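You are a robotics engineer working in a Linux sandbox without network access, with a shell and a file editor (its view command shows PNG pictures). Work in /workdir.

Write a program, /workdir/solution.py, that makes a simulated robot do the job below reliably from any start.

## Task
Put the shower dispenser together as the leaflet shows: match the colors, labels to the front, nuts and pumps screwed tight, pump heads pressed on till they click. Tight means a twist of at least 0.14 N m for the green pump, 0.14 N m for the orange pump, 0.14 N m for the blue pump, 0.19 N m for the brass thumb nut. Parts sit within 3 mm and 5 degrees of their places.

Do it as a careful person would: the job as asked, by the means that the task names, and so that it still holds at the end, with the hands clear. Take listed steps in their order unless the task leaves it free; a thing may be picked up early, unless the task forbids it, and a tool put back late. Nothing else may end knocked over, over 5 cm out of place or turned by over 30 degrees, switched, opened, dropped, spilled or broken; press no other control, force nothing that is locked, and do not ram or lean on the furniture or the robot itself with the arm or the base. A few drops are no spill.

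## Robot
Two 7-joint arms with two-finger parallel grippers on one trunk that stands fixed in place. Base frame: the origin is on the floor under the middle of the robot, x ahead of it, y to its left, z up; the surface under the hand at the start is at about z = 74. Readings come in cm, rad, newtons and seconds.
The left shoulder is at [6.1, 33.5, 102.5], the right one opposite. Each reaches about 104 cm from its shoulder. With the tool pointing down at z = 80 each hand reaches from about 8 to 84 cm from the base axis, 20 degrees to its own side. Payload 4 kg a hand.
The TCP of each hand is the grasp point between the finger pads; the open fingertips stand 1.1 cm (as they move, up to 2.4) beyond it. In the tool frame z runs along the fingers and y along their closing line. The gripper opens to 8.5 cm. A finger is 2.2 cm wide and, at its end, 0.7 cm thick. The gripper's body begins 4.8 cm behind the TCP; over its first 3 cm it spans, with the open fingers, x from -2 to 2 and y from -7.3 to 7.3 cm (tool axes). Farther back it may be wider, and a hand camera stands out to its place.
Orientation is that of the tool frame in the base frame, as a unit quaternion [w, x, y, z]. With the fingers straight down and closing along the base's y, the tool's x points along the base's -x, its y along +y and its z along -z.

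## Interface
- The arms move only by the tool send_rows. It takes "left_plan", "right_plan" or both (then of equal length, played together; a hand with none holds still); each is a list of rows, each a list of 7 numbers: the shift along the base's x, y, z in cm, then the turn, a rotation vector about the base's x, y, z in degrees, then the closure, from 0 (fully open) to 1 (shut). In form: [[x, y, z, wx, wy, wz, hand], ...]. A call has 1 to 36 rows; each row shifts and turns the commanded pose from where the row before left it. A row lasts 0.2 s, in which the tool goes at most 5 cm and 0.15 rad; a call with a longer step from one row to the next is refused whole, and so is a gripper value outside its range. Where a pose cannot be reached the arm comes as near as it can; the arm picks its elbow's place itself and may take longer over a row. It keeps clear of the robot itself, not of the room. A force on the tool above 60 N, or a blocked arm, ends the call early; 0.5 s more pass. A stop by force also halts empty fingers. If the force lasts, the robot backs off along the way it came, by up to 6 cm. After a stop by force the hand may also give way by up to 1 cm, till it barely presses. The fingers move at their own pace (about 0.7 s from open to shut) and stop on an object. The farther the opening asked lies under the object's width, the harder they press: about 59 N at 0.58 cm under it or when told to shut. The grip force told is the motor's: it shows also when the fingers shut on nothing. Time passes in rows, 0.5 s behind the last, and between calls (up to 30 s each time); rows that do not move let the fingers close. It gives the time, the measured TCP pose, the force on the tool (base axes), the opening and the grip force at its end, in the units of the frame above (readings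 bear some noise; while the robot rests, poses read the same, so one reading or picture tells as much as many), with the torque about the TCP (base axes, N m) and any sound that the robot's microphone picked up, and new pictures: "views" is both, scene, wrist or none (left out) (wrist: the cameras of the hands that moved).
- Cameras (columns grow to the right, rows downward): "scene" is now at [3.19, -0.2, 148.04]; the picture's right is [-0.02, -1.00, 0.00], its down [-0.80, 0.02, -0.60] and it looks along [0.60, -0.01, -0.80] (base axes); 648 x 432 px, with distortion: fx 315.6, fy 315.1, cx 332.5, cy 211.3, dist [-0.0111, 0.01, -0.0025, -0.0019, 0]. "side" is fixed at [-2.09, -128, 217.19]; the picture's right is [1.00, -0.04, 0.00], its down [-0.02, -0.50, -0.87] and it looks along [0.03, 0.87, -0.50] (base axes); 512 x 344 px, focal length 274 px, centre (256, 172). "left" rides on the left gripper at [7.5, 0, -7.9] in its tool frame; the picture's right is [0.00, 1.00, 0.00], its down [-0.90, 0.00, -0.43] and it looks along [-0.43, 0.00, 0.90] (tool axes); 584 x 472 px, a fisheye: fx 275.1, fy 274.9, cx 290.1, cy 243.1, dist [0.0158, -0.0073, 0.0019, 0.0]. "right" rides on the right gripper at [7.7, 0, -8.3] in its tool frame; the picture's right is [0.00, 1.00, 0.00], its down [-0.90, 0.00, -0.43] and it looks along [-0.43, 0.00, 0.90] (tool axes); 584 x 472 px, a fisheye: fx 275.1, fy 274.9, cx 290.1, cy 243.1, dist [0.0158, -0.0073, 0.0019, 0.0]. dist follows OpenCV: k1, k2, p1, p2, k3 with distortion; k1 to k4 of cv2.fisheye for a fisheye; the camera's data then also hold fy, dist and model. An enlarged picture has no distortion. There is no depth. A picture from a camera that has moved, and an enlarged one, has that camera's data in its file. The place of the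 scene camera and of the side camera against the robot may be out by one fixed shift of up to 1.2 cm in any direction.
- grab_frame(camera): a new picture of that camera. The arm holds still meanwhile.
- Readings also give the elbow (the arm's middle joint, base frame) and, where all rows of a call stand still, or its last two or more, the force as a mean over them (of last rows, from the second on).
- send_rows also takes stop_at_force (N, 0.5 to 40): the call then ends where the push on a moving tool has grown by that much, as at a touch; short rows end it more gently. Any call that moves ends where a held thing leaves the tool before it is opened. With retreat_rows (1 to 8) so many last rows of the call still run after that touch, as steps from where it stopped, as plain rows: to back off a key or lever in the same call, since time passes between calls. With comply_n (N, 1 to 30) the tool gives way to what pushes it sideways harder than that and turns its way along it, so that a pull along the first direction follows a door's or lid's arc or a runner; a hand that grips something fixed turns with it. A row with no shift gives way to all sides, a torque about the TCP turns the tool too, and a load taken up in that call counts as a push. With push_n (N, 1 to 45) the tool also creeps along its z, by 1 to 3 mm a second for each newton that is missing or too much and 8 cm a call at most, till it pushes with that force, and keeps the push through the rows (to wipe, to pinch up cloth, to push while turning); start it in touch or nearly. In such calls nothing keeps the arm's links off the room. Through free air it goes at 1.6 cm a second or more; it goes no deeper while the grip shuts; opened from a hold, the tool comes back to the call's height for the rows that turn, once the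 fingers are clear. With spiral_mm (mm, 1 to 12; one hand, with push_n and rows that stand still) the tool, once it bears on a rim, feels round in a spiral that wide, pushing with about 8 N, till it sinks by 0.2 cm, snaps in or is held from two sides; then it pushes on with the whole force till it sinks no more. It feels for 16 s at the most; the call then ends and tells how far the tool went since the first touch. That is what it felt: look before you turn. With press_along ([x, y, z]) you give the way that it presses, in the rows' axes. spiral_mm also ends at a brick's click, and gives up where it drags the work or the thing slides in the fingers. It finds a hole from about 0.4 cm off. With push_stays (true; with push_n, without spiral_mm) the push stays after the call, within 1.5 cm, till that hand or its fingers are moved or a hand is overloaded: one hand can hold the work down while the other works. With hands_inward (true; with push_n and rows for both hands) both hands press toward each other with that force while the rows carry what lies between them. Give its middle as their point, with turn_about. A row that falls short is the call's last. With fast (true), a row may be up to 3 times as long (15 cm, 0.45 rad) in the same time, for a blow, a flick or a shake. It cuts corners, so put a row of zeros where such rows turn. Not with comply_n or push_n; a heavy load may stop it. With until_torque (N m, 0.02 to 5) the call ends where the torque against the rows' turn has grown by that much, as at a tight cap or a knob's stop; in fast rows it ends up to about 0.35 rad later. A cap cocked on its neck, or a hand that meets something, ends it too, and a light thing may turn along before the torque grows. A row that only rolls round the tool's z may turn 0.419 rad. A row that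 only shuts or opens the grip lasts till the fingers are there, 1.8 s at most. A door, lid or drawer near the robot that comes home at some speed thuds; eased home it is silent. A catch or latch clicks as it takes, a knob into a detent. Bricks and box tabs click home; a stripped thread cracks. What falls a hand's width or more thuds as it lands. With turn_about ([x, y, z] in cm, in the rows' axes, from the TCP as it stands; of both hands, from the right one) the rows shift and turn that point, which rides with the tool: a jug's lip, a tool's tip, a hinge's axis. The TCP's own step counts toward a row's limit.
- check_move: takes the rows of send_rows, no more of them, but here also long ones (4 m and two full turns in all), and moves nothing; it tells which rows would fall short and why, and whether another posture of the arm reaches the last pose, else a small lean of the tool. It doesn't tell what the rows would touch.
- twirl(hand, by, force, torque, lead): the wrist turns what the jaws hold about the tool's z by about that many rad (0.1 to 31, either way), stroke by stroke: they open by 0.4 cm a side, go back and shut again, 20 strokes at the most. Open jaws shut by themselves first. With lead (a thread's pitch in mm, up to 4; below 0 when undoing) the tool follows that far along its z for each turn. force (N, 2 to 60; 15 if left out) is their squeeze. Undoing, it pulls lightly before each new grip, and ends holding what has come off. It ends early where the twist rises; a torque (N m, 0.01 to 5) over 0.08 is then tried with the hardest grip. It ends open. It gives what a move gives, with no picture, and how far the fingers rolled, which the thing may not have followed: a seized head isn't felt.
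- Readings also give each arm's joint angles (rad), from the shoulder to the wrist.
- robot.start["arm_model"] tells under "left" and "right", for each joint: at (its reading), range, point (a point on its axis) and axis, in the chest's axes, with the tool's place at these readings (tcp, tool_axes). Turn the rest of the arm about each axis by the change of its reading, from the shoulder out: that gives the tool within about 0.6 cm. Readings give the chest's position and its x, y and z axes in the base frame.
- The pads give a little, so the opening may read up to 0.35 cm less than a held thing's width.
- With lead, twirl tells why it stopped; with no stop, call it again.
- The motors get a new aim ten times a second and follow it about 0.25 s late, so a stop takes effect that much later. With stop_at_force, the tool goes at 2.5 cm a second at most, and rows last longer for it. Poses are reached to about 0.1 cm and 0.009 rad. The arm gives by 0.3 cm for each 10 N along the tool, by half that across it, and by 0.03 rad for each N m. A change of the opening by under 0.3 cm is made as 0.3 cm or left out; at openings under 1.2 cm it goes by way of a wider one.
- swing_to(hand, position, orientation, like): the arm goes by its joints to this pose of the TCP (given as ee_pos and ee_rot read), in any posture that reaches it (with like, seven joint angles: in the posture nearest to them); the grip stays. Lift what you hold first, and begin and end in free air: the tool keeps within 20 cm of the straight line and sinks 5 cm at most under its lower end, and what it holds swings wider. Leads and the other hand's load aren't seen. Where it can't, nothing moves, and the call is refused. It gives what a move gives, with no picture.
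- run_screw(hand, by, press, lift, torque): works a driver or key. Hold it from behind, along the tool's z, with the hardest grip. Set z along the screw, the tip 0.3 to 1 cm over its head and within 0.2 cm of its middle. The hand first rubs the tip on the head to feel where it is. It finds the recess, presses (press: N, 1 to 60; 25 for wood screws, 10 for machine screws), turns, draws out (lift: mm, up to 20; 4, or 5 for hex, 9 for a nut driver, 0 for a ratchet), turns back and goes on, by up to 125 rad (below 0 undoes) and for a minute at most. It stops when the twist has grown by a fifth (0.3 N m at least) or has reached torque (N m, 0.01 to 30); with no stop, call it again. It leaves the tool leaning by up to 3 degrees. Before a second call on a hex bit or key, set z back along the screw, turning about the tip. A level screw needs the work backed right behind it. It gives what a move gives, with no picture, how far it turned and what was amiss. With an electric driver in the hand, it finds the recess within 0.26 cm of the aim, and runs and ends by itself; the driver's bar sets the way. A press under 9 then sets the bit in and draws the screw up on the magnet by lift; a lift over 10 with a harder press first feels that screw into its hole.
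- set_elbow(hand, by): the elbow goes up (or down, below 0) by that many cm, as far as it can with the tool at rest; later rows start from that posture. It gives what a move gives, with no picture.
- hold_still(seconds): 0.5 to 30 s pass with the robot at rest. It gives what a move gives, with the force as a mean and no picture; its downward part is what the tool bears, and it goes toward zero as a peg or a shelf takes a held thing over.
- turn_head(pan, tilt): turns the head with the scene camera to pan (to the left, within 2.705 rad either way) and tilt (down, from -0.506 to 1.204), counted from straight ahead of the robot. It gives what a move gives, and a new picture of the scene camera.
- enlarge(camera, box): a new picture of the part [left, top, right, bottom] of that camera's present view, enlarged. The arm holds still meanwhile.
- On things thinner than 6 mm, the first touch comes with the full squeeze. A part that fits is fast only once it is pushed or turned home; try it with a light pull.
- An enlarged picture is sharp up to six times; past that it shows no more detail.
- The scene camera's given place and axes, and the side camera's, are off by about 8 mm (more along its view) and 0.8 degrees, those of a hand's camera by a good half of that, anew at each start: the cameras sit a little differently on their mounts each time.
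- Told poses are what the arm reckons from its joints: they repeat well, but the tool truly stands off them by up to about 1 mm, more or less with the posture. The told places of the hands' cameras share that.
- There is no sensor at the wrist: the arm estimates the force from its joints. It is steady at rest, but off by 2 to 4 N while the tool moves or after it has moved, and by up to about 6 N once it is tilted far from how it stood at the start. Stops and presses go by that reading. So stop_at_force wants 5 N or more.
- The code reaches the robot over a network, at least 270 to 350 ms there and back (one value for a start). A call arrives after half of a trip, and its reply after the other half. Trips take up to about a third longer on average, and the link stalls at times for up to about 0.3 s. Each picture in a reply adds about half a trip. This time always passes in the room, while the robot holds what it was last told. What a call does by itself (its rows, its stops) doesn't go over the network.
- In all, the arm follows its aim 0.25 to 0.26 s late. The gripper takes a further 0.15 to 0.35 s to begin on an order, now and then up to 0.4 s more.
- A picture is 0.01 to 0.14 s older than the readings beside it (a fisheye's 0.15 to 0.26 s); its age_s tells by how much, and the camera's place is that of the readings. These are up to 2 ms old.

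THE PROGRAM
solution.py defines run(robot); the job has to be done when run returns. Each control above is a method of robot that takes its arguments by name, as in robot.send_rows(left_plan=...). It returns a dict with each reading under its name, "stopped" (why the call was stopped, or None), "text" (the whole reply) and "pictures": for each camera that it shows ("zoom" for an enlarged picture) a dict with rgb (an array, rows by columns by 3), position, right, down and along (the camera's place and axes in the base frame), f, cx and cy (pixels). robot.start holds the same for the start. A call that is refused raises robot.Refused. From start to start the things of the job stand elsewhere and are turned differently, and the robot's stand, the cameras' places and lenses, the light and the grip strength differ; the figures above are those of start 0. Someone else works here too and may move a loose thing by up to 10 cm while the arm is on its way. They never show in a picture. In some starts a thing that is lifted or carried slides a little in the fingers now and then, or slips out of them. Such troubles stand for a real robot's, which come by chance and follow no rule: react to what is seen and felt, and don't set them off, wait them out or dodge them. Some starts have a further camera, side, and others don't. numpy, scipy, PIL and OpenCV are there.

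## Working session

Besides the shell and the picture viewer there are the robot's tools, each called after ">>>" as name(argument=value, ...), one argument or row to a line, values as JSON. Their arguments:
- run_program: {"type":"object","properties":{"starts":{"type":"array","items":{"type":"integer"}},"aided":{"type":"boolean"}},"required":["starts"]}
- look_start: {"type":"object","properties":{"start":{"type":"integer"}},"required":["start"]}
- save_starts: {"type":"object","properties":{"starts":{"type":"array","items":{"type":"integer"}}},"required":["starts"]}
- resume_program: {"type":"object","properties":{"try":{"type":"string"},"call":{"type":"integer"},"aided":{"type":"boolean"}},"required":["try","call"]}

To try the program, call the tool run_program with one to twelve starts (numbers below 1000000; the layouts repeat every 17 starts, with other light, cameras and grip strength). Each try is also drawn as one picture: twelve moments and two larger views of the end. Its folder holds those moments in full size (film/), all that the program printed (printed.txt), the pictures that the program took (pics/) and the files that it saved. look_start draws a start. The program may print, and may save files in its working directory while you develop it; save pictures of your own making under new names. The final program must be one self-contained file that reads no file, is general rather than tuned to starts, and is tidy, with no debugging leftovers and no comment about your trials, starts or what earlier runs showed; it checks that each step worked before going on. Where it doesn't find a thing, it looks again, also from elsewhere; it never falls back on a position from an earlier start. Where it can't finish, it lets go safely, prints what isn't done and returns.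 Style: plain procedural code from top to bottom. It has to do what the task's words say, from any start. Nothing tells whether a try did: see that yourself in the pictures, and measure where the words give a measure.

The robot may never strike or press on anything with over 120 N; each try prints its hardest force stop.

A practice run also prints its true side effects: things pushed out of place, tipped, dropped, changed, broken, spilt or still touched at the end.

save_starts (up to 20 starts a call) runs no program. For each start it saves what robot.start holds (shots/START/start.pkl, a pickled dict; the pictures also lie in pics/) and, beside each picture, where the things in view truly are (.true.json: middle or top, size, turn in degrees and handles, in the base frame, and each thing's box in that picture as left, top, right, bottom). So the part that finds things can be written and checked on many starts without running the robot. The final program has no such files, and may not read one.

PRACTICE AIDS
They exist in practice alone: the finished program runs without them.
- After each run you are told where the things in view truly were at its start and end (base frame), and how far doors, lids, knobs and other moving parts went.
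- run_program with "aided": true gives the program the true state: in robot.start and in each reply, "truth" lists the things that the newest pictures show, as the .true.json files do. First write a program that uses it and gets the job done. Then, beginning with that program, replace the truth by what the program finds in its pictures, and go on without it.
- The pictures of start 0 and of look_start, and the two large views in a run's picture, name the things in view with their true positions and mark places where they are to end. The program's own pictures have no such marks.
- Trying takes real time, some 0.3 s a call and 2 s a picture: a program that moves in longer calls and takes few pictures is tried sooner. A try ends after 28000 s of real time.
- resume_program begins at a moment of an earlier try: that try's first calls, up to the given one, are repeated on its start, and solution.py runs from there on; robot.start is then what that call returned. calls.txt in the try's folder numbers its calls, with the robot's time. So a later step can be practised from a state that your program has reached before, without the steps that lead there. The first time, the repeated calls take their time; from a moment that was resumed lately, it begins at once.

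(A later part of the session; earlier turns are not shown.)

```bash
cd /workdir; ls; wc -l src/*; cat build.sh; cat src/60_task.py
```

```text
__pycache__
aid.py
ba.py
build.sh
cal.pkl
cal2.pkl
chaos.py
ckeys.py
collect.py
d0_left.npy
d0_right.npy
d1.py
d1_right.npy
d2.py
d3.py
d4.py
d5.py
d6.py
d7.py
d8.py
d9.py
dev.py
f2.py
f3.py
fake.py
g.pkl
geo.py
hooks.py
keep
lib0.py
log004.pkl
m1.py
m2.py
m3.py
m4.py
m5.py
m6.py
m7.py
m8.py
maps.py
mkplans.py
mont.py
noscrew.py
o1.txt
o2.txt
pics
plans.py
q1.py
q2.py
q3.py
q4.py
q5.py
q6.py
q7.py
r1.py
r2.py
r3.py
r4.py
r5.py
runs
shots
sl.py
solution.py
src
src_015
src_old
start0
t1.py
t2.py
t3.py
t4.py
t5.py
t6.py
tm016.pkl
truthmount.pkl
twist.py
  176 src/10_base.py
  169 src/20_motion.py
   48 src/25_parts.py
  102 src/30_fit.py
   59 src/35_camera.py
  103 src/40_find.py
  381 src/50_world.py
  408 src/60_task.py
 1446 total
#!/bin/bash
cd /workdir; cat src/[1-6]*.py "$@" > solution.py; python3 -m py_compile solution.py && wc -l solution.py


# ---------------------------------------------------------------- choosing a grip

ANY_YAW = tuple(range(0, 360, 15))
HANDLING = {
    # width of the grip; height of the fingertips on the part; yaws of the tool against the part;
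    # turns that leave the part alike; heights over its seat from which it is aimed and at which it enters;
    # and how far off its seat's height it may touch down
    "bottle": dict(width=4.81, tips=7.0, yaws=(0, 180), alike=(0,), aim=14.7, entry=2.0, off=0.8),
    "bar": dict(width=4.4, tips=0.2, yaws=(0, 180), alike=(0, 180), aim=4.5, entry=2.8, off=0.7),
    "nut": dict(width=2.54, tips=0.3, yaws=ANY_YAW, alike=ANY_YAW, aim=3.2, entry=0.5, off=0.28),
    "pump": dict(width=3.2, tips=0.35, yaws=ANY_YAW, alike=ANY_YAW, aim=10.0, entry=0.7, off=0.38),
    "head": dict(width=2.3, tips=0.3, yaws=(75, 105, -75, -105), alike=(0,), aim=3.0, entry=0.35, off=0.22),
}
# For a fallen part: the width of the grip, and the point of the part that lies between the pads.
CROSSWISE = {"bottle": (4.81, (0, 0, 7.5)), "nut": (2.54, (0, 0, 1.3)), "pump": (3.2, (0, 0, 1.3)),
             "head": (4.85, (0, -1.3, 1.35))}
first_seen = []
tried_grips = []


def grip(name, yaw, pitch):
    """The tool's pose in an upright part's frame, for a grip that is turned and pitched by so many degrees."""
    how, tilt = HANDLING[kind(name)], np.radians(pitch)
    tips = pose((how["tips"] + 1.1 * abs(np.sin(tilt))) * UP, yaw) @ pose(turn=(0, tilt, 0))
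    return tips @ pose(fingertip(how["width"]) * UP) @ DOWN


def fallen_grip(name, heading, pitch):
    """The tool's pose in a fallen part's frame, for a grip that leans toward a heading,
    with its camera on the upper side, or on the lower side if the pitch is negative."""
    width, centre = CROSSWISE[kind(name)]
    corner = apply(things[name], centre)
    corner[2] = max(corner[2] - 1.4, extent(name, things[name])[0, 2] + 0.05)
    pads = pose(corner, heading + 180 * (pitch < 0)) @ pose(turn=(0, np.radians(pitch), 0))
    return inverse(things[name]) @ pads @ pose((-np.clip(pitch / 23, -1.1, 1.1), 0, fingertip(width))) @ DOWN


def headings(name):
    """The directions toward which a hand may lean to turn a fallen part up by a quarter turn."""
    if 30 < lean_of(things[name]) < 135:
        return [bearing_of(things[name][:3, 2])]
    return bearing_of(things[name][:3, 0]) + np.arange(0, 360, 30 if kind(name) == "nut" else 180)


def free_places(name, turn):
    """Poses for a part, turned as given, on the most open spots of the table near it."""
    spots = np.array(list(product(range(44, 63, 6), range(-36, 37, 6), [TABLE + 1])))
    room = np.min([distance(shape, apply(inverse(place), spots)) for shape, place in scenery(name)], axis=0)
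    merit = np.minimum(room, 11) - 0.1 * np.linalg.norm(spots - things[name][:3, 3], axis=1)
    return [pose((x, y, 0), yaw) @ resting(name, turn) for x, y, _ in spots[np.argsort(-merit)[:6]] for yaw in ANY_YAW[::2]]


def seats(name):
    return [seat(name) @ pose(yaw=turn) for turn in HANDLING[kind(name)]["alike"]]


def upright_ways(name):
    """Ways to take an upright part to its seat: each has a grip, its width, the poses in which it may end, and a cost."""
    how, ends = HANDLING[kind(name)], seats(name)
    return [dict(hold=grip(name, yaw, pitch), width=how["width"], ends=ends, cost=0.4 * abs(pitch))
            for yaw, pitch in product(how["yaws"], (0, 8, -8, 16, -16))]


def turning_ways(name):
    """Ways to turn a fallen part up by a quarter turn. A pump, which cannot stand, goes straight to its seat."""
    ways, angle = [], np.radians(lean_of(things[name]) if lean_of(things[name]) < 135 else 90)
    for heading in headings(name):
        turned = pose(turn=apply(pose(yaw=heading), (0, -angle, 0))) @ things[name]
        ends = seats(name) if kind(name) == "pump" else free_places(name, turned)
        ways += [dict(hold=fallen_grip(name, heading, pitch), width=CROSSWISE[kind(name)][0], ends=ends,
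                      cost=0.1 * abs(abs(pitch) - 55))
                 for pitch in (55, 64) + (-28, -36) * (kind(name) != "pump")]
    return ways


def shifting_ways(name):
    """Ways to lay a fallen part, as it lies, where there is room to turn it up."""
    heading, width = headings(name)[0], CROSSWISE[kind(name)][0]
    then, others = fallen_grip(name, heading, 55), scenery(name)
    ends = sorted(free_places(name, things[name]),
                  key=lambda end: min(strain(hand, end @ then, opening(width), others) for hand in SIDES))
    return [dict(hold=fallen_grip(name, heading + turn, pitch), width=width, ends=ends[:8], cost=0.2 * abs(pitch))
            for turn, pitch in product((0, 180), (0, 15, -15, 30, -30))]


def choose(name, ways):
    """The way, hand and end pose that are least awkward, with their cost."""
    picks, best = [], {"cost": np.inf}
    for hand, way in product(SIDES, ways):
        tool = things[name] @ way["hold"]
        again = sum(other == hand and np.linalg.norm(difference(tool, before) * [1, 1, 1, 6, 6, 6]) < 3
                    for other, before in tried_grips)
        cost = strain(hand, leaned(hand, tool), opening(way["width"]), scenery(name)) + 2 * max(1 - slack(hand, tool), 0)
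        picks.append(dict(way, hand=hand, cost=way["cost"] + cost + 5 * again))
    others = scenery(name, base(name)) if base(name) != "holder" else scenery(name)
    for pick in sorted(picks, key=lambda way: way["cost"]):
        for end in pick["ends"] if pick["cost"] < best["cost"] - 0.3 else ():
            cost = pick["cost"] + strain(pick["hand"], end @ pick["hold"], opening(pick["width"]), others)
            if cost < best["cost"]:
                best = dict(pick, end=end, cost=cost)
    return best


# ---------------------------------------------------------------- taking and placing

AIMS = [[(0, 0), (0.15, 0), (-0.15, 0), (0, 0.15), (0, -0.15)],
        [(0, 0), (0.15, 0.15), (-0.15, -0.15), (0.15, -0.15), (-0.15, 0.15)],
        [(0, 0), (0.3, 0), (-0.3, 0), (0, 0.3), (0, -0.3)]]


def best_fit(name, starts, view, spread, reach, axes=None):
    """The best fit of a thing from start poses, the likeliest first, and its merit.
    A head's thin spout is also sought to either side."""
    found, others = [], scenery(name)
    for start in starts:
        for turn in range(-30, 31, 6) if kind(name) == "head" else (0,):
            turned = nudge(start, np.radians([0, 0, 0, 0, 0, turn]))
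            place, share = fit(SHAPES[kind(name)], turned, [view], spread, reach, others, axes)
            found.append((place, share - 0.003 * abs(turn) - 0.03 * (start is not starts[0])))
        best = max(found, key=lambda result: result[1])
        if best[1] > 0.78:
            break
    return best


def refit(name, view, spread, reach, least):
    """Brings a thing's pose up to date from one close view."""
    place, merit = best_fit(name, [things[name]], view, spread, reach)
    if merit < least:
        raise Trouble(f"the {name} is not where it should be")
    things[name] = place


def squared(inside, hold):
    """A part's pose in the tool frame once the pads have centred it and set it flat between them."""
    slip = inside @ hold
    swing = Rotation.from_matrix(slip[:3, :3]).as_rotvec() * [0, 1, 0]
    return pose(slip[:3, 3] * [1, 0, 1], turn=swing) @ inverse(hold)


def take(name, way):
    """Looks at a part from just above, and grips it."""
    hand, hold, width = way["hand"], way["hold"], way["width"]
    hover = extent(name, things[name])[1, 2] - apply(things[name] @ hold, fingertip(width) * UP)[2] + 2.0
    first_seen[:] = [spot for spot in first_seen if np.linalg.norm(spot - things[name][:3, 3]) > 1]
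    tried_grips.append((hand, things[name] @ hold))
    state["gap"][hand] = opening(width)
    travel(hand, things[name] @ hold, hover)
    for _ in range(3):
        before = things[name]
        refit(name, look(hand, NEAR), sliding(0.7), 0.7, 0.45 if fallen(things[name]) else 0.55)
        if np.linalg.norm(difference(things[name], before) * [1, 1, 1, 5, 5, 5]) < 0.6:
            break
        move(hand, [leaned(hand, raised(things[name] @ hold, hover))], still=2)
    if move(hand, column(hand, things[name] @ hold, hover, 0), step=1.5, stop_at_force=8):
        raise Trouble(f"the {hand} hand met something beside the {name}")
    if abs(set_gap(hand, 0) - width) > 0.35:
        raise Trouble(f"the {hand} hand did not get the {name}")
    inside = squared(inverse(measured(hand)) @ things[name], hold)
    state["load"][hand] = {"name": name, "width": width, "inside": inside, "from": things[name]}


def release(hand):
    """Opens the fingers and lifts them off the part."""
    load = state["load"].pop(hand)
    things[load["name"]] = measured(hand) @ load["inside"]
    set_gap(hand, opening(load["width"]))
    move(hand, column(hand, measured(hand), 0, 8 if kind(load["name"]) == "bottle" else 5)[1:], step=2.5, still=2)


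def put(hand, place):
    """Sets the load down in this pose, by touch."""
    target = place @ inverse(state["load"][hand]["inside"])
    travel(hand, target, 9)
    if not move(hand, column(hand, target, 9, 1.5), step=1.5, still=1, stop_at_force=7):
        move(hand, column(hand, target, 1.5, -1.2), step=0.3, stop_at_force=6)
    release(hand)


def make_room(name, way):
    """If a loose part is where the fingers have to go, takes it to an open spot, and tells so."""
    loose = [other for other in PARTS[len(built) + 1:] if kind(other) != "pump" or fallen(things[other])]
    room = clearances([things[name] @ way["hold"]], opening(way["width"]), [(SHAPES[kind(o)], things[o]) for o in loose])
    if room.min(initial=1) > -0.1:
        return False
    other = loose[room.argmin()]
    examine(other)
    ends = free_places(other, things[other])
    ways = [] if fallen(things[other]) else [dict(way, ends=ends) for way in upright_ways(other)]
    way = choose(other, ways + (shifting_ways(other) if kind(other) == "head" or not ways else []))
    take(other, way)
    put(way["hand"], way["end"])
    return True


def pick_up(name):
    """Takes a part for its seat, and gives the way chosen; a fallen part is first turned upright."""
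    shifted = False
    for _ in range(9):
        untouched = any(np.linalg.norm(spot - things[name][:3, 3]) < 0.7 for spot in first_seen)
        if fallen(things[name]) or not (untouched or on_seat(name)):
            examine(name)
        upright = not fallen(things[name])
        if upright and kind(name) == "bottle":
            read_label(name)
        way = choose(name, upright_ways(name) if upright else turning_ways(name))
        shifted = not upright and not shifted and way["cost"] > 12
        if shifted:
            way = choose(name, shifting_ways(name))
        if make_room(name, way):
            shifted = False
            continue
        take(name, way)
        if upright or (kind(name) == "pump" and not shifted):
            return way
        put(way["hand"], way["end"])
    raise Trouble(f"the {name} does not stay upright")


def measure_load(hand, view):
    """Finds how the load sits between the fingers; it may have slid, swung or turned, or be cocked."""
    load, tool = state["load"][hand], measured(hand)
    name = load["name"]
    starts = [tool @ pose((0, 0, slide), turn=np.radians([cock, swing, 0])) @ load["inside"]
              for cock, slide, swing in product((0, 2.5, -2.5, 5, -5), (0, 0.5, 1.0), (0, 8, -8))]
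    spread = (0.3, 0.07, 0.3, 0.5, 4.0, 6.0 if kind(name) == "head" else 0.6)
    things[name], merit = best_fit(name, starts, view, spread, 0.4, tool)
    if merit < 0.45:
        raise Trouble(f"cannot make out the {name} in the {hand} hand")
    load["inside"] = inverse(tool) @ things[name]


def set_down(hand, name, turn):
    """Brings the load over its seat, aims by sight and lowers it till it touches; tries beside it if it stays high."""
    how, load = HANDLING[kind(name)], state["load"][hand]

    def target(aside=(0, 0)):
        return pose((*aside, 0)) @ seat(name) @ turn @ inverse(load["inside"])

    lookout = (-7.5, 0) if name == "bar" else (0, 0)
    travel(hand, target(lookout), how["aim"])
    state["heard"] = ""
    for aims in AIMS:
        view = look(hand, HELD if kind(name) in ("nut", "head", "pump") and lean_of(target() @ DOWN) < 20 else WIDE)
        measure_load(hand, view)
        refit(base(name), view, sliding(0.3, 1.0), 0.4, 0.4)
        height = how["entry"] + 0.5
        blocked = move(hand, column(hand, target(), how["aim"], height), step=1.5, still=1, stop_at_force=8)
        for aside in aims:
            if not blocked and not move(hand, column(hand, target(aside), height, -1.6), step=0.3, stop_at_force=7):
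                raise Trouble(f"the {name} found nothing to rest on")
            height = measured(hand)[2, 3] - target()[2, 3]
            if height < how["off"]:
                return
            move(hand, [raised(measured(hand), 0.6)], still=1)
            height, blocked = height + 0.6, False
        back = leaned(hand, raised(target(lookout), how["aim"]))
        move(hand, column(hand, target(), height, how["aim"]) + [back], still=2)
    raise Trouble(f"the {name} does not go in")


def press_on(hand, name):
    """If the held head still points to the front, presses it straight down, harder step by step,
    and takes the force off again. Tells whether it has clicked home."""
    measure_load(hand, look(hand, HELD))
    if abs(askew(name)) > 2.5 and "snap" not in state["heard"]:
        return False
    start, sent = measured(hand), np.zeros(6)
    for goal in (12, 21, 29, 36, 42, 47, 51, 53, 53):
        drift, push = difference(measured(hand), start), reading(hand, "ft_force")[2]
        if "snap" in state["heard"] or push > 50 or drift[2] < -HOME["head"] - 0.5:
            break
        step = -0.7 * drift
        step[2] = -np.clip((goal - push) / 16, 0.1, 0.8)
        send(hand, [step / 2, step / 2, 0 * step])
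        sent += step
    send(hand, 3 * [(difference(measured(hand), start) * [0, 0, 1, 0, 0, 0] - sent) / 3])
    if "snap" in state["heard"]:
        return True
    measure_load(hand, look(hand, HELD))
    return height_over_home(name) < 0.25


# ---------------------------------------------------------------- screwing

THREADS = {"nut": dict(pitch=1.0, twist=0.19), "pump": dict(pitch=3.2, twist=0.14)}


def height_over_home(name):
    return things[name][2, 3] - seat(name)[2, 3] + HOME[kind(name)]


def askew(name):
    return wrap(yaw_of(things[name]) - yaw_of(things["holder"]))


def on_seat(name):
    miss = difference(things[name], seat(name))
    return np.linalg.norm(miss[:2]) < 0.4 and miss[2] < 0.6 and lean_of(things[name]) < 10


def look_at_seated(hand, name):
    """Finds a part on its seat, and tells whether it is all the way down."""
    refit(name, look(hand, WIDE if name == "bar" else NEAR), (0.15, 0.15, 0.5, 0.5, 0.5, 6), 0.4, 0.5)
    if not on_seat(name):
        raise Trouble(f"the {name} sits beside its place")
    return height_over_home(name) < 0.3


def straight_over(name, yaw):
    """The tool straight over a nut or pump, at its gripping height."""
    return pose(things[name][:3, 3] + 0.1 * UP, yaw) @ grip(name, 0, 0)


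def twirl(hand, name, spare):
    """Screws a nut or pump on. Gives how far the fingers rolled (rad) till the twist rose to that
    asked for and this much more, or infinity if it did not."""
    thread, top = THREADS[kind(name)], measured(hand)[2, 3]
    reply = call("twirl", hand=hand, by=31, force=15, torque=thread["twist"] + spare, lead=thread["pitch"])
    things[name] = raised(things[name], measured(hand)[2, 3] - top)
    return abs(reply["fingers rolled"]) if "rose to the torque" in str(reply["stopped"]) else np.inf


def screw_tight(name):
    """Screws till the part is seen to be down and has twice borne the twist without turning in between."""
    gap, hover = opening(HANDLING[kind(name)]["width"]), SHAPES[kind(name)]["high"][2] + 1.5
    others = scenery(name, base(name))

    def cost(way):
        tool = straight_over(name, way[1])
        return strain(way[0], tool, gap, others) - 0.3 * min(slack(way[0], tool), 4)

    hand, yaw = min(product(SIDES, ANY_YAW), key=cost)
    state["gap"][hand], tight = gap, False
    for spare in (0.07, 0.07, 0.07, 0.07, 0.05, 0.05, 0.03, 0.03, 0.03):
        travel(hand, straight_over(name, yaw), hover)
        if look_at_seated(hand, name) and tight:
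            return
        if move(hand, column(hand, straight_over(name, yaw), hover, 0), step=1.5, stop_at_force=8):
            raise Trouble(f"the {hand} hand met something beside the {name}")
        tight = twirl(hand, name, spare) < np.inf and twirl(hand, name, spare) < 0.4
    raise Trouble(f"the {name} does not get tight")


# ---------------------------------------------------------------- the job

def place_on_seat(name):
    way = pick_up(name)
    hand, turn = way["hand"], inverse(seat(name)) @ way["end"]
    for _ in range(3):
        set_down(hand, name, turn)
        if kind(name) != "head" or press_on(hand, name):
            break
    release(hand)
    if kind(name) not in THREADS and not look_at_seated(hand, name):
        raise Trouble(f"the {name} stands too high")


def install(name):
    clicked = kind(name) == "head" and height_over_home(name) < 0.3
    if not (on_seat(name) and (kind(name) in THREADS or clicked)):
        place_on_seat(name)
    if kind(name) in THREADS:
        screw_tight(name)
    if kind(name) == "bottle":
        check_label(name)
    if kind(name) in ("bottle", "head") and abs(askew(name)) > 4.5:
        raise Trouble(f"the {name} does not face the front")


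def let_go():
    """Puts a load back where it came from, and gets the hands out of the way."""
    for hand in sorted(SIDES, key=lambda h: measured(h)[2, 3]):
        if hand in state["load"]:
            put(hand, state["load"][hand]["from"])
        elif reading(hand, "finger_gap") < 6:
            set_gap(hand, reading(hand, "finger_gap") + 1.4)
        park(hand)


def run(robot):
    state.update(robot=robot, readings=robot.start, gap=dict.fromkeys(SIDES, OPENING))
    fresh, troubles = False, 0
    while len(built) < len(PARTS) and troubles < 6:
        name = PARTS[len(built)]
        try:
            if not fresh:
                let_go()
                survey()
            if not pockets:
                first_seen[:] = [things[part][:3, 3] for part in PARTS]
                read_tags()
            install(name)
            built.append(name)
            tried_grips.clear()
            fresh, troubles = True, 0
        except Trouble as trouble:
            print(f"Trouble: {trouble}.")
            fresh, troubles = False, troubles + (3 if isinstance(trouble, Lost) else 1)
    for _ in range(3):
        try:
            let_go()
            break
        except Trouble as trouble:
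            print(f"Trouble: {trouble}.")
    print("Not done: " + ", ".join(PARTS[len(built):]) if len(built) < len(PARTS) else "The dispenser is together.")
```

```bash
cd /workdir; cat src/10_base.py src/20_motion.py src/25_parts.py
```

```text
from functools import cache
from itertools import permutations, product

import cv2
import numpy as np
from scipy.spatial import cKDTree
from scipy.spatial.transform import Rotation

UP = np.array([0.0, 0.0, 1.0])


# ---------------------------------------------------------------- poses (4 x 4 matrices, cm)

def pose(position=(0, 0, 0), yaw=0.0, turn=None):
    """A pose from a position and either a yaw in degrees or a rotation vector."""
    m = np.eye(4)
    m[:3, :3] = Rotation.from_rotvec(np.radians(yaw) * UP if turn is None else turn).as_matrix()
    m[:3, 3] = position
    return m


def apply(m, points):
    return np.asarray(points, float) @ m[:3, :3].T + m[:3, 3]


def inverse(m):
    return np.linalg.inv(m)


def nudge(m, step):
    """The pose shifted by step[:3] and turned about its own origin by step[3:], in outer axes."""
    out = pose(m[:3, 3] + step[:3], turn=step[3:])
    out[:3, :3] = out[:3, :3] @ m[:3, :3]
    return out


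def raised(m, height):
    return pose(height * UP) @ m


def difference(a, b):
    """The step that takes pose b to pose a."""
    return np.r_[a[:3, 3] - b[:3, 3], Rotation.from_matrix(a[:3, :3] @ b[:3, :3].T).as_rotvec()]


def yaw_of(m):
    return np.degrees(np.arctan2(m[1, 0] - m[0, 1], m[0, 0] + m[1, 1]))


def lean_of(m):
    return np.degrees(np.arccos(np.clip(m[2, 2], -1, 1)))


def bearing_of(v):
    return np.degrees(np.arctan2(v[1], v[0]))


def wrap(degrees, period=360.0):
    return (degrees + period / 2) % period - period / 2


def unit(v):
    return v / np.maximum(np.linalg.norm(v, axis=-1, keepdims=True), 1e-9)


# ---------------------------------------------------------------- shapes

def prism(z0, z1, hx, hy=None, corner=None, at=(0, 0), frame=None, edges="tbs"):
    """An upright prism on a rounded rectangle; with hx alone, a cylinder.
    edges names those that show: t top, b bottom, s sides, r a rounded top that shows only as an outline."""
    hy, corner = (hx, hx) if hy is None else (hy, corner or 0.0)
    place = (np.eye(4) if frame is None else frame) @ pose((*at, (z0 + z1) / 2))
    return {"place": place, "back": inverse(place), "half": np.array([hx, hy, (z1 - z0) / 2]),
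            "corner": corner, "edges": edges}


def outline(part, step):
    """Points and tangents round a prism's cross-section."""
    r = part["corner"]
    a, b = part["half"][:2] - r
    points, tangents = [], []
    for k, (sx, sy) in enumerate([(1, 1), (-1, 1), (-1, -1), (1, -1)]):
        if r > 0:
            n = max(int(np.pi / 2 * r / step), 3 if a + b == 0 else 1)
            angle = (k + (np.arange(n) + 0.5) / n) * np.pi / 2
            points.append(np.c_[sx * a + r * np.cos(angle), sy * b + r * np.sin(angle)])
            tangents.append(np.c_[-np.sin(angle), np.cos(angle)])
        run = np.array([-sy, 0.0] if k % 2 == 0 else [0.0, sx])
        length = 2 * (a if k % 2 == 0 else b)
        n = int(np.ceil(length / step))
        if n:
            start = np.array([sx * a, sy * b]) + r * np.array([run[1], -run[0]])
            points.append(start + np.outer((np.arange(n) + 0.5) / n * length, run))
            tangents.append(np.tile(run, (n, 1)))
    return np.pad(np.vstack(points), ((0, 0), (0, 1))), np.pad(np.vstack(tangents), ((0, 0), (0, 1)))


def make_shape(solids, holes=(), step=0.3):
    points, tangents, sharp = [], [], []
    for part in [*solids, *holes]:
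        rim, run = outline(part, step)
        for letter, sign in (("t", 1), ("r", 1), ("b", -1)):
            if letter in part["edges"]:
                points.append(apply(part["place"], rim + sign * part["half"] * UP))
                tangents.append(run @ part["place"][:3, :3].T)
                sharp += len(rim) * [letter != "r"]
    corners = np.vstack([apply(part["place"], part["half"] * list(product((-1, 1), repeat=3))) for part in solids])
    return {"solids": solids, "holes": holes, "step": step, "low": corners.min(axis=0), "high": corners.max(axis=0),
            "points": np.vstack(points), "tangents": np.vstack(tangents), "sharp": np.array(sharp)}


def prism_distance(part, points):
    q = np.abs(apply(part["back"], points)) - part["half"] + [part["corner"], part["corner"], 0]
    x, y, z = q[..., 0], q[..., 1], q[..., 2]
    flat = np.hypot(np.maximum(x, 0), np.maximum(y, 0)) + np.minimum(np.maximum(x, y), 0) - part["corner"]
    return np.hypot(np.maximum(flat, 0), np.maximum(z, 0)) + np.minimum(np.maximum(flat, z), 0)


def distance(shape, points):
    """Signed distance from points (in the shape's frame) to the shape."""
    d = np.min([prism_distance(part, points) for part in shape["solids"]], axis=0)
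    for hole in shape["holes"]:
        wider = dict(hole, half=hole["half"] + [0, 0, 0.05])
        d = np.maximum(d, -prism_distance(wider, points))
    return d


def passage(low, high, origins, rays):
    """How far along the rays they enter and leave a box."""
    near, far = (low - origins) / (rays + 1e-9), (high - origins) / (rays + 1e-9)
    return np.maximum(np.minimum(near, far).max(axis=-1), 0), np.maximum(near, far).min(axis=-1)


def hidden(things, points, eye):
    """Which points are hidden from the eye by any of the things, given as (shape, pose)."""
    out = np.zeros(len(points), bool)
    for shape, place in things:
        starts = apply(inverse(place), points)
        rays = apply(inverse(place), eye) - starts
        for part in shape["solids"]:
            enter, leave = passage(-part["half"], part["half"], apply(part["back"], starts), rays @ part["back"][:3, :3].T)
            hit = ~out & (enter < np.minimum(leave, 1))
            if hit.any():
                shares = np.linspace(enter[hit], np.minimum(leave[hit], 1), 11, axis=1)[:, 1:-1, None]
                out[hit] = distance(shape, starts[hit, None] + shares * rays[hit, None]).min(axis=1) < -0.015
    return out


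def visible_edges(shape, eye):
    """Points and tangents of the edges that an eye (in the shape's frame) sees, and which are outlines."""
    points, tangents = [shape["points"]], [shape["tangents"]]
    for part in shape["solids"]:
        if "s" not in part["edges"]:
            continue
        ex, ey, _ = apply(part["back"], eye)
        r = part["corner"]
        centres = (part["half"][:2] - r) * np.array([[1, 1], [-1, 1], [-1, -1], [1, -1]])
        away = centres - [ex, ey]
        span = np.linalg.norm(away, axis=1)
        if span.min() < r + 0.2 or (abs(ex) < part["half"][0] and abs(ey) < part["half"][1]):
            continue
        bearing = np.arctan2(away[:, 1], away[:, 0])
        n = max(int(2 * part["half"][2] / shape["step"]), 2)
        heights = ((np.arange(n) + 0.5) / n * 2 - 1) * part["half"][2]
        for side in (1, -1):
            touch = bearing + side * np.arcsin(r / span)
            k = np.argmax(side * wrap(touch - np.arctan2(-ey, -ex), 2 * np.pi))
            spot = centres[k] + side * r * np.array([-np.sin(touch[k]), np.cos(touch[k])])
            points.append(apply(part["place"], np.c_[np.tile(spot, (n, 1)), heights]))
            tangents.append(np.tile(part["place"][:3, 2], (n, 1)))
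    points, tangents = np.vstack(points), np.vstack(tangents)
    beyond = points[:, None] - unit(eye - points)[:, None] * np.geomspace(0.08, 1.4, 12)[:, None]
    outer = distance(shape, beyond).min(axis=1) > -0.005
    sharp = np.pad(shape["sharp"], (0, len(points) - len(shape["sharp"])), constant_values=True)
    keep = (sharp | outer) & ~hidden([(shape, np.eye(4))], points, eye)
    return points[keep], tangents[keep], outer[keep]


# ---------------------------------------------------------------- the arms

SIDES = {"left": 1, "right": -1}
DOWN = np.diag([-1.0, 1.0, -1.0, 1.0])
OPENING = 8.5
POSTURE = [0, 0.4, 0, 1.4, 0, 1.34, 0]
state = {"robot": None, "readings": {}, "gap": {}, "load": {}, "heard": "", "surveys": 0}


class Trouble(Exception):
    """A step did not go as it should."""


class Lost(Trouble):
    """A thing is nowhere to be seen."""


def call(control, **arguments):
    try:
        reply = getattr(state["robot"], control)(**arguments)
    except state["robot"].Refused as refusal:
        raise Trouble(f"{control} was refused: {refusal}") from None
    if "left_ee_pos" in reply:
        state["readings"] = reply
    state["heard"] += str(reply.get("heard", ""))
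    return reply


def reading(hand, name):
    return state["readings"][f"{hand}_{name}"]


def tool_pose(position, yaw):
    """The tool pointing straight down; at yaw 0 its camera is on the robot's side."""
    return pose(position, yaw) @ DOWN


def measured(hand):
    w, x, y, z = reading(hand, "ee_rot")
    return pose(reading(hand, "ee_pos"), turn=Rotation.from_quat([x, y, z, w]).as_rotvec())


def fingertip(gap):
    """How far the fingertips stand beyond the TCP at this opening."""
    return np.sqrt(5.75 ** 2 - (gap / 2 - 0.55) ** 2) - 3.3


def opening(width):
    """How far the fingers open to go round a thing of this width."""
    return 1.2 * width + 0.85


def gripper_boxes(gap):
    """The gripper as boxes (lowest and highest corner) in the tool frame."""
    half, tip = gap / 2, fingertip(gap)
    side = np.array([[[-1.15, half, tip - 3.8], [1.15, half + 0.75, tip + 0.05]],
                     [[-1.2, half + 0.7, tip - 3.8], [1.2, half + 1.45, tip - 0.9]],
                     [[-2.0, half - 0.2, tip - 6.5], [2.0, half + 3.1, tip - 3.8]],
                     [[-2.0, 1.3, -12.0], [2.0, 7.0, tip - 6.0]]])
    mirrored = np.sort(side * [1, -1, 1], axis=1)
    return np.vstack([side, mirrored, [[[-1.0, -4.0, -12.0], [1.0, 4.0, -4.7]]]])


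@cache
def hand_points(gap):
    """Points on the surface of the gripper, its camera and the wrist, in the tool frame."""
    beyond = [[[6.4, -1.3, -11], [9.8, 1.3, -7.6]], [[-4.6, -5, -18], [8, 5, -13.5]], [[-5, -5, -36], [5, 5, -18]]]
    points = []
    for low, high in [*gripper_boxes(gap), *np.array(beyond)]:
        counts = ((high - low) / (1.2 if high[2] > -6 else 2.2)).astype(int) + 2
        grid = np.array(list(product(*map(np.linspace, low, high, counts))))
        points.append(grid[np.any((grid == low) | (grid == high), axis=1)])
    return np.vstack(points)


def shoulder(hand):
    return np.add(state["robot"].start["chest position"], state["robot"].start["arm_model"][hand]["point"][1])


@cache
def limbs(hand):
    """The lengths from shoulder to elbow, to wrist, to TCP."""
    model = state["robot"].start["arm_model"][hand]
    return np.linalg.norm(np.diff([*model["point"][1:6:2], model["tcp"]], axis=0), axis=1)


def to_wrist(hand, m):
    """The way from the shoulder to the wrist for this tool pose."""
    return m[:3, 3] - limbs(hand)[2] * m[:3, 2] - shoulder(hand)


def slack(hand, m):
    """How much farther than to this pose the arm could stretch, in cm."""
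    return limbs(hand)[:2].sum() - np.linalg.norm(to_wrist(hand, m))


def wrist_bend(hand, m):
    """With the elbow up, how far the wrist is bent in all, and how far toward the arm's underside (degrees)."""
    (upper, fore, _), way = limbs(hand), to_wrist(hand, m)
    span, side = np.linalg.norm(way), unit(np.cross(UP, way))
    angle = np.arccos(np.clip((fore ** 2 + span ** 2 - upper ** 2) / (2 * fore * span), -1, 1))
    forearm = Rotation.from_rotvec(angle * side).apply(way / span)
    along, under = np.clip([forearm @ m[:3, 2], np.cross(side, forearm) @ m[:3, 2]], -1, 1)
    return np.degrees([np.arccos(along), np.arcsin(under)])


def leaned(hand, m, depth=2.3):
    """The pose, leaned about a point this far below the TCP as much as the arm needs to reach it."""
    centre = m[:3, 3] - depth * UP
    axis = unit(np.cross(m[:3, 3] - shoulder(hand), UP))
    for angle in np.radians(np.arange(0, 45, 0.5)):
        out = pose(centre, turn=angle * axis) @ pose(-centre) @ m
        if slack(hand, out) >= 1.0:
            break
    return out


def wrist_turn(hand, target):
    """The turn about the vertical to the target that leaves the wrist joint nearest its middle,
    and the joint's angle after it (degrees)."""
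    model = state["robot"].start["arm_model"][hand]
    sense = -np.sign(np.dot(model["axis"][6], np.subtract(model["tcp"], model["point"][6])))
    here = measured(hand)
    swing = wrap(bearing_of(to_wrist(hand, target)) - bearing_of(to_wrist(hand, here)))
    wound = sense * np.degrees(reading(hand, "joint angles")[6]) - swing
    after = wrap(wound + yaw_of(target @ DOWN) - yaw_of(here @ DOWN))
    return after - wound, after


def line(a, b, step, spin=None):
    """The poses, one for each row, from a straight to b; spin is the turn about the vertical on the way."""
    yaws = [yaw_of(m @ DOWN) for m in (a, b)]
    spin = wrap(yaws[1] - yaws[0]) if spin is None else spin
    first, last = (difference(m, tool_pose((0, 0, 0), yaw)) for m, yaw in zip((a, b), yaws))
    way = last - first
    count = int(max(np.linalg.norm(way[:3]) / step, np.hypot(np.radians(spin), np.linalg.norm(way[3:])) / 0.12)) + 1
    return [nudge(tool_pose((0, 0, 0), yaws[0] + spin * t), first + way * t) for t in np.arange(1, count + 1) / count]


def send(hand, steps, **options):
    """Plays steps (cm, rad) at the hand's present opening, and checks that it keeps its load."""
    closure = float(np.clip(1 - state["gap"][hand] / OPENING, 0, 1))
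    rows = [[*map(float, step[:3]), *map(float, np.degrees(step[3:])), closure] for step in steps]
    for first in range(0, len(rows), 36):
        reply = call("send_rows", **{f"{hand}_plan": rows[first:first + 36]}, **options)
        if reply["stopped"]:
            break
    if hand in state["load"] and reading(hand, "finger_gap") < state["load"][hand]["width"] - 0.6:
        raise Trouble(f"the {state['load'].pop(hand)['name']} slipped out of the {hand} hand")
    if reply["stopped"] and "stop_at_force" not in options:
        raise Trouble(reply["stopped"])
    return reply


def move(hand, targets, step=4.5, still=0, **options):
    """Moves through the targets in straight lines. Tells whether a touch ended the move."""
    poses = [measured(hand)]
    for target in targets:
        poses += line(poses[-1], target, step)
    steps = [difference(after, before) for before, after in zip(poses, poses[1:])]
    return bool(send(hand, steps + still * [np.zeros(6)], **options)["stopped"])


def set_gap(hand, gap):
    state["gap"][hand] = gap
    send(hand, [np.zeros(6)])
    return reading(hand, "finger_gap")


# ---------------------------------------------------------------- the parts (origin at the foot, front toward -y)

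TABLE = 74.0
COLOURS = ("green", "orange", "blue")
POCKETS = (-6.2, 0.0, 6.2)
STUDS = (-11.2, 11.2)
FLOOR, RIM, POST, STUD = 0.8, 2.8, 11.2, 13.2
BOTTLE_HEIGHT, BAR_HEIGHT, STAND_HEIGHT, STEM = 13.2, 0.9, 10.0, 4.1
HOME = {"bottle": 0.0, "bar": 0.0, "nut": 0.6, "pump": 0.9, "head": 0.75}
PARTS = ([f"{colour} bottle" for colour in COLOURS] + ["bar", "first nut", "second nut"]
         + [f"{colour} {part}" for part in ("pump", "head") for colour in COLOURS])
ALONG_Y = pose(turn=(np.pi / 2, 0, 0))

SHAPES = {
    "holder": make_shape(
        [prism(0, RIM, 12.77, 3.57)]
        + [prism(RIM, POST, 0.78, at=(x, 0), edges="ts") for x in STUDS]
        + [prism(POST, STUD, 0.29, at=(x, 0), edges="ts") for x in STUDS],
        [prism(FLOOR, RIM, 2.52, 2.52, at=(x, 0), edges="t") for x in POCKETS], step=0.4),
    "bottle": make_shape(
        [prism(0.22, 9.35, 2.4, 2.4, 0.7, edges="rbs"), prism(9.35, 10, 2.01, 2.01, 0.6, edges="t"),
         prism(10, 12, 1.18, edges="s"), prism(12, BOTTLE_HEIGHT, 1.11, edges="ts")],
        [prism(10, BOTTLE_HEIGHT, 0.89, edges="t")]),
    "bar": make_shape(
        [prism(0, BAR_HEIGHT, 12.8, 2.2)],
        [prism(0, BAR_HEIGHT, 1.355, at=(x, 0)) for x in POCKETS]
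        + [prism(0, BAR_HEIGHT, 0.33, at=(x, 0), edges="t") for x in STUDS]),
    "nut": make_shape(
        [prism(0, 0.38, 0.68, edges="b"), prism(0.38, 1.48, 1.245, edges="rbs"), prism(1.48, 1.53, 1.207, edges="t")],
        [prism(0, 1.53, 0.33)], step=0.15),
    "pump": make_shape(
        [prism(0.1, 1.78, 1.593, edges="rbs"), prism(1.78, 2.05, 1.428, edges="t"), prism(2.05, 3.0, 0.79),
         prism(3.0, 3.96, 0.397, edges="rbs"), prism(3.96, 4.15, 0.298, edges="t"),
         prism(-1.55, 0.1, 0.55, edges="s"), prism(-7.65, -1.55, 0.256, edges="bs")], step=0.2),
    "head": make_shape(
        [prism(0.14, 1.72, 1.122, edges="rbs"), prism(1.72, 1.86, 1.045, edges="t"),
         prism(0.9, 2.65, 0.343, at=(0, 1.484), frame=ALONG_Y, edges="s"),
         prism(0, 1.1, 0.343, frame=pose((0, -2.6, 1.484), turn=(np.radians(109), 0, 0)), edges="ts")],
        [prism(0.14, 1.0, 0.42, edges="b")], step=0.15),
    "stand": make_shape(
        [prism(0, 0.9, 8.5, 3.5), prism(9.2, STAND_HEIGHT, 8.5, 2.0)]
        + [prism(0.9, 9.2, 0.45, 2.0, at=(x, 0), edges="s") for x in (-8.05, 8.05)], step=0.5),
    "leaflet": make_shape(
        [prism(0, 29.7, 21, 0.2, frame=pose((0, -9.4, 0), turn=(np.radians(-27), 0, 0))),
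         prism(0, 27, 21, 0.2, frame=pose((0, 9.4, 0), turn=(np.radians(11), 0, 0)), edges="")], step=1.0),
}
```

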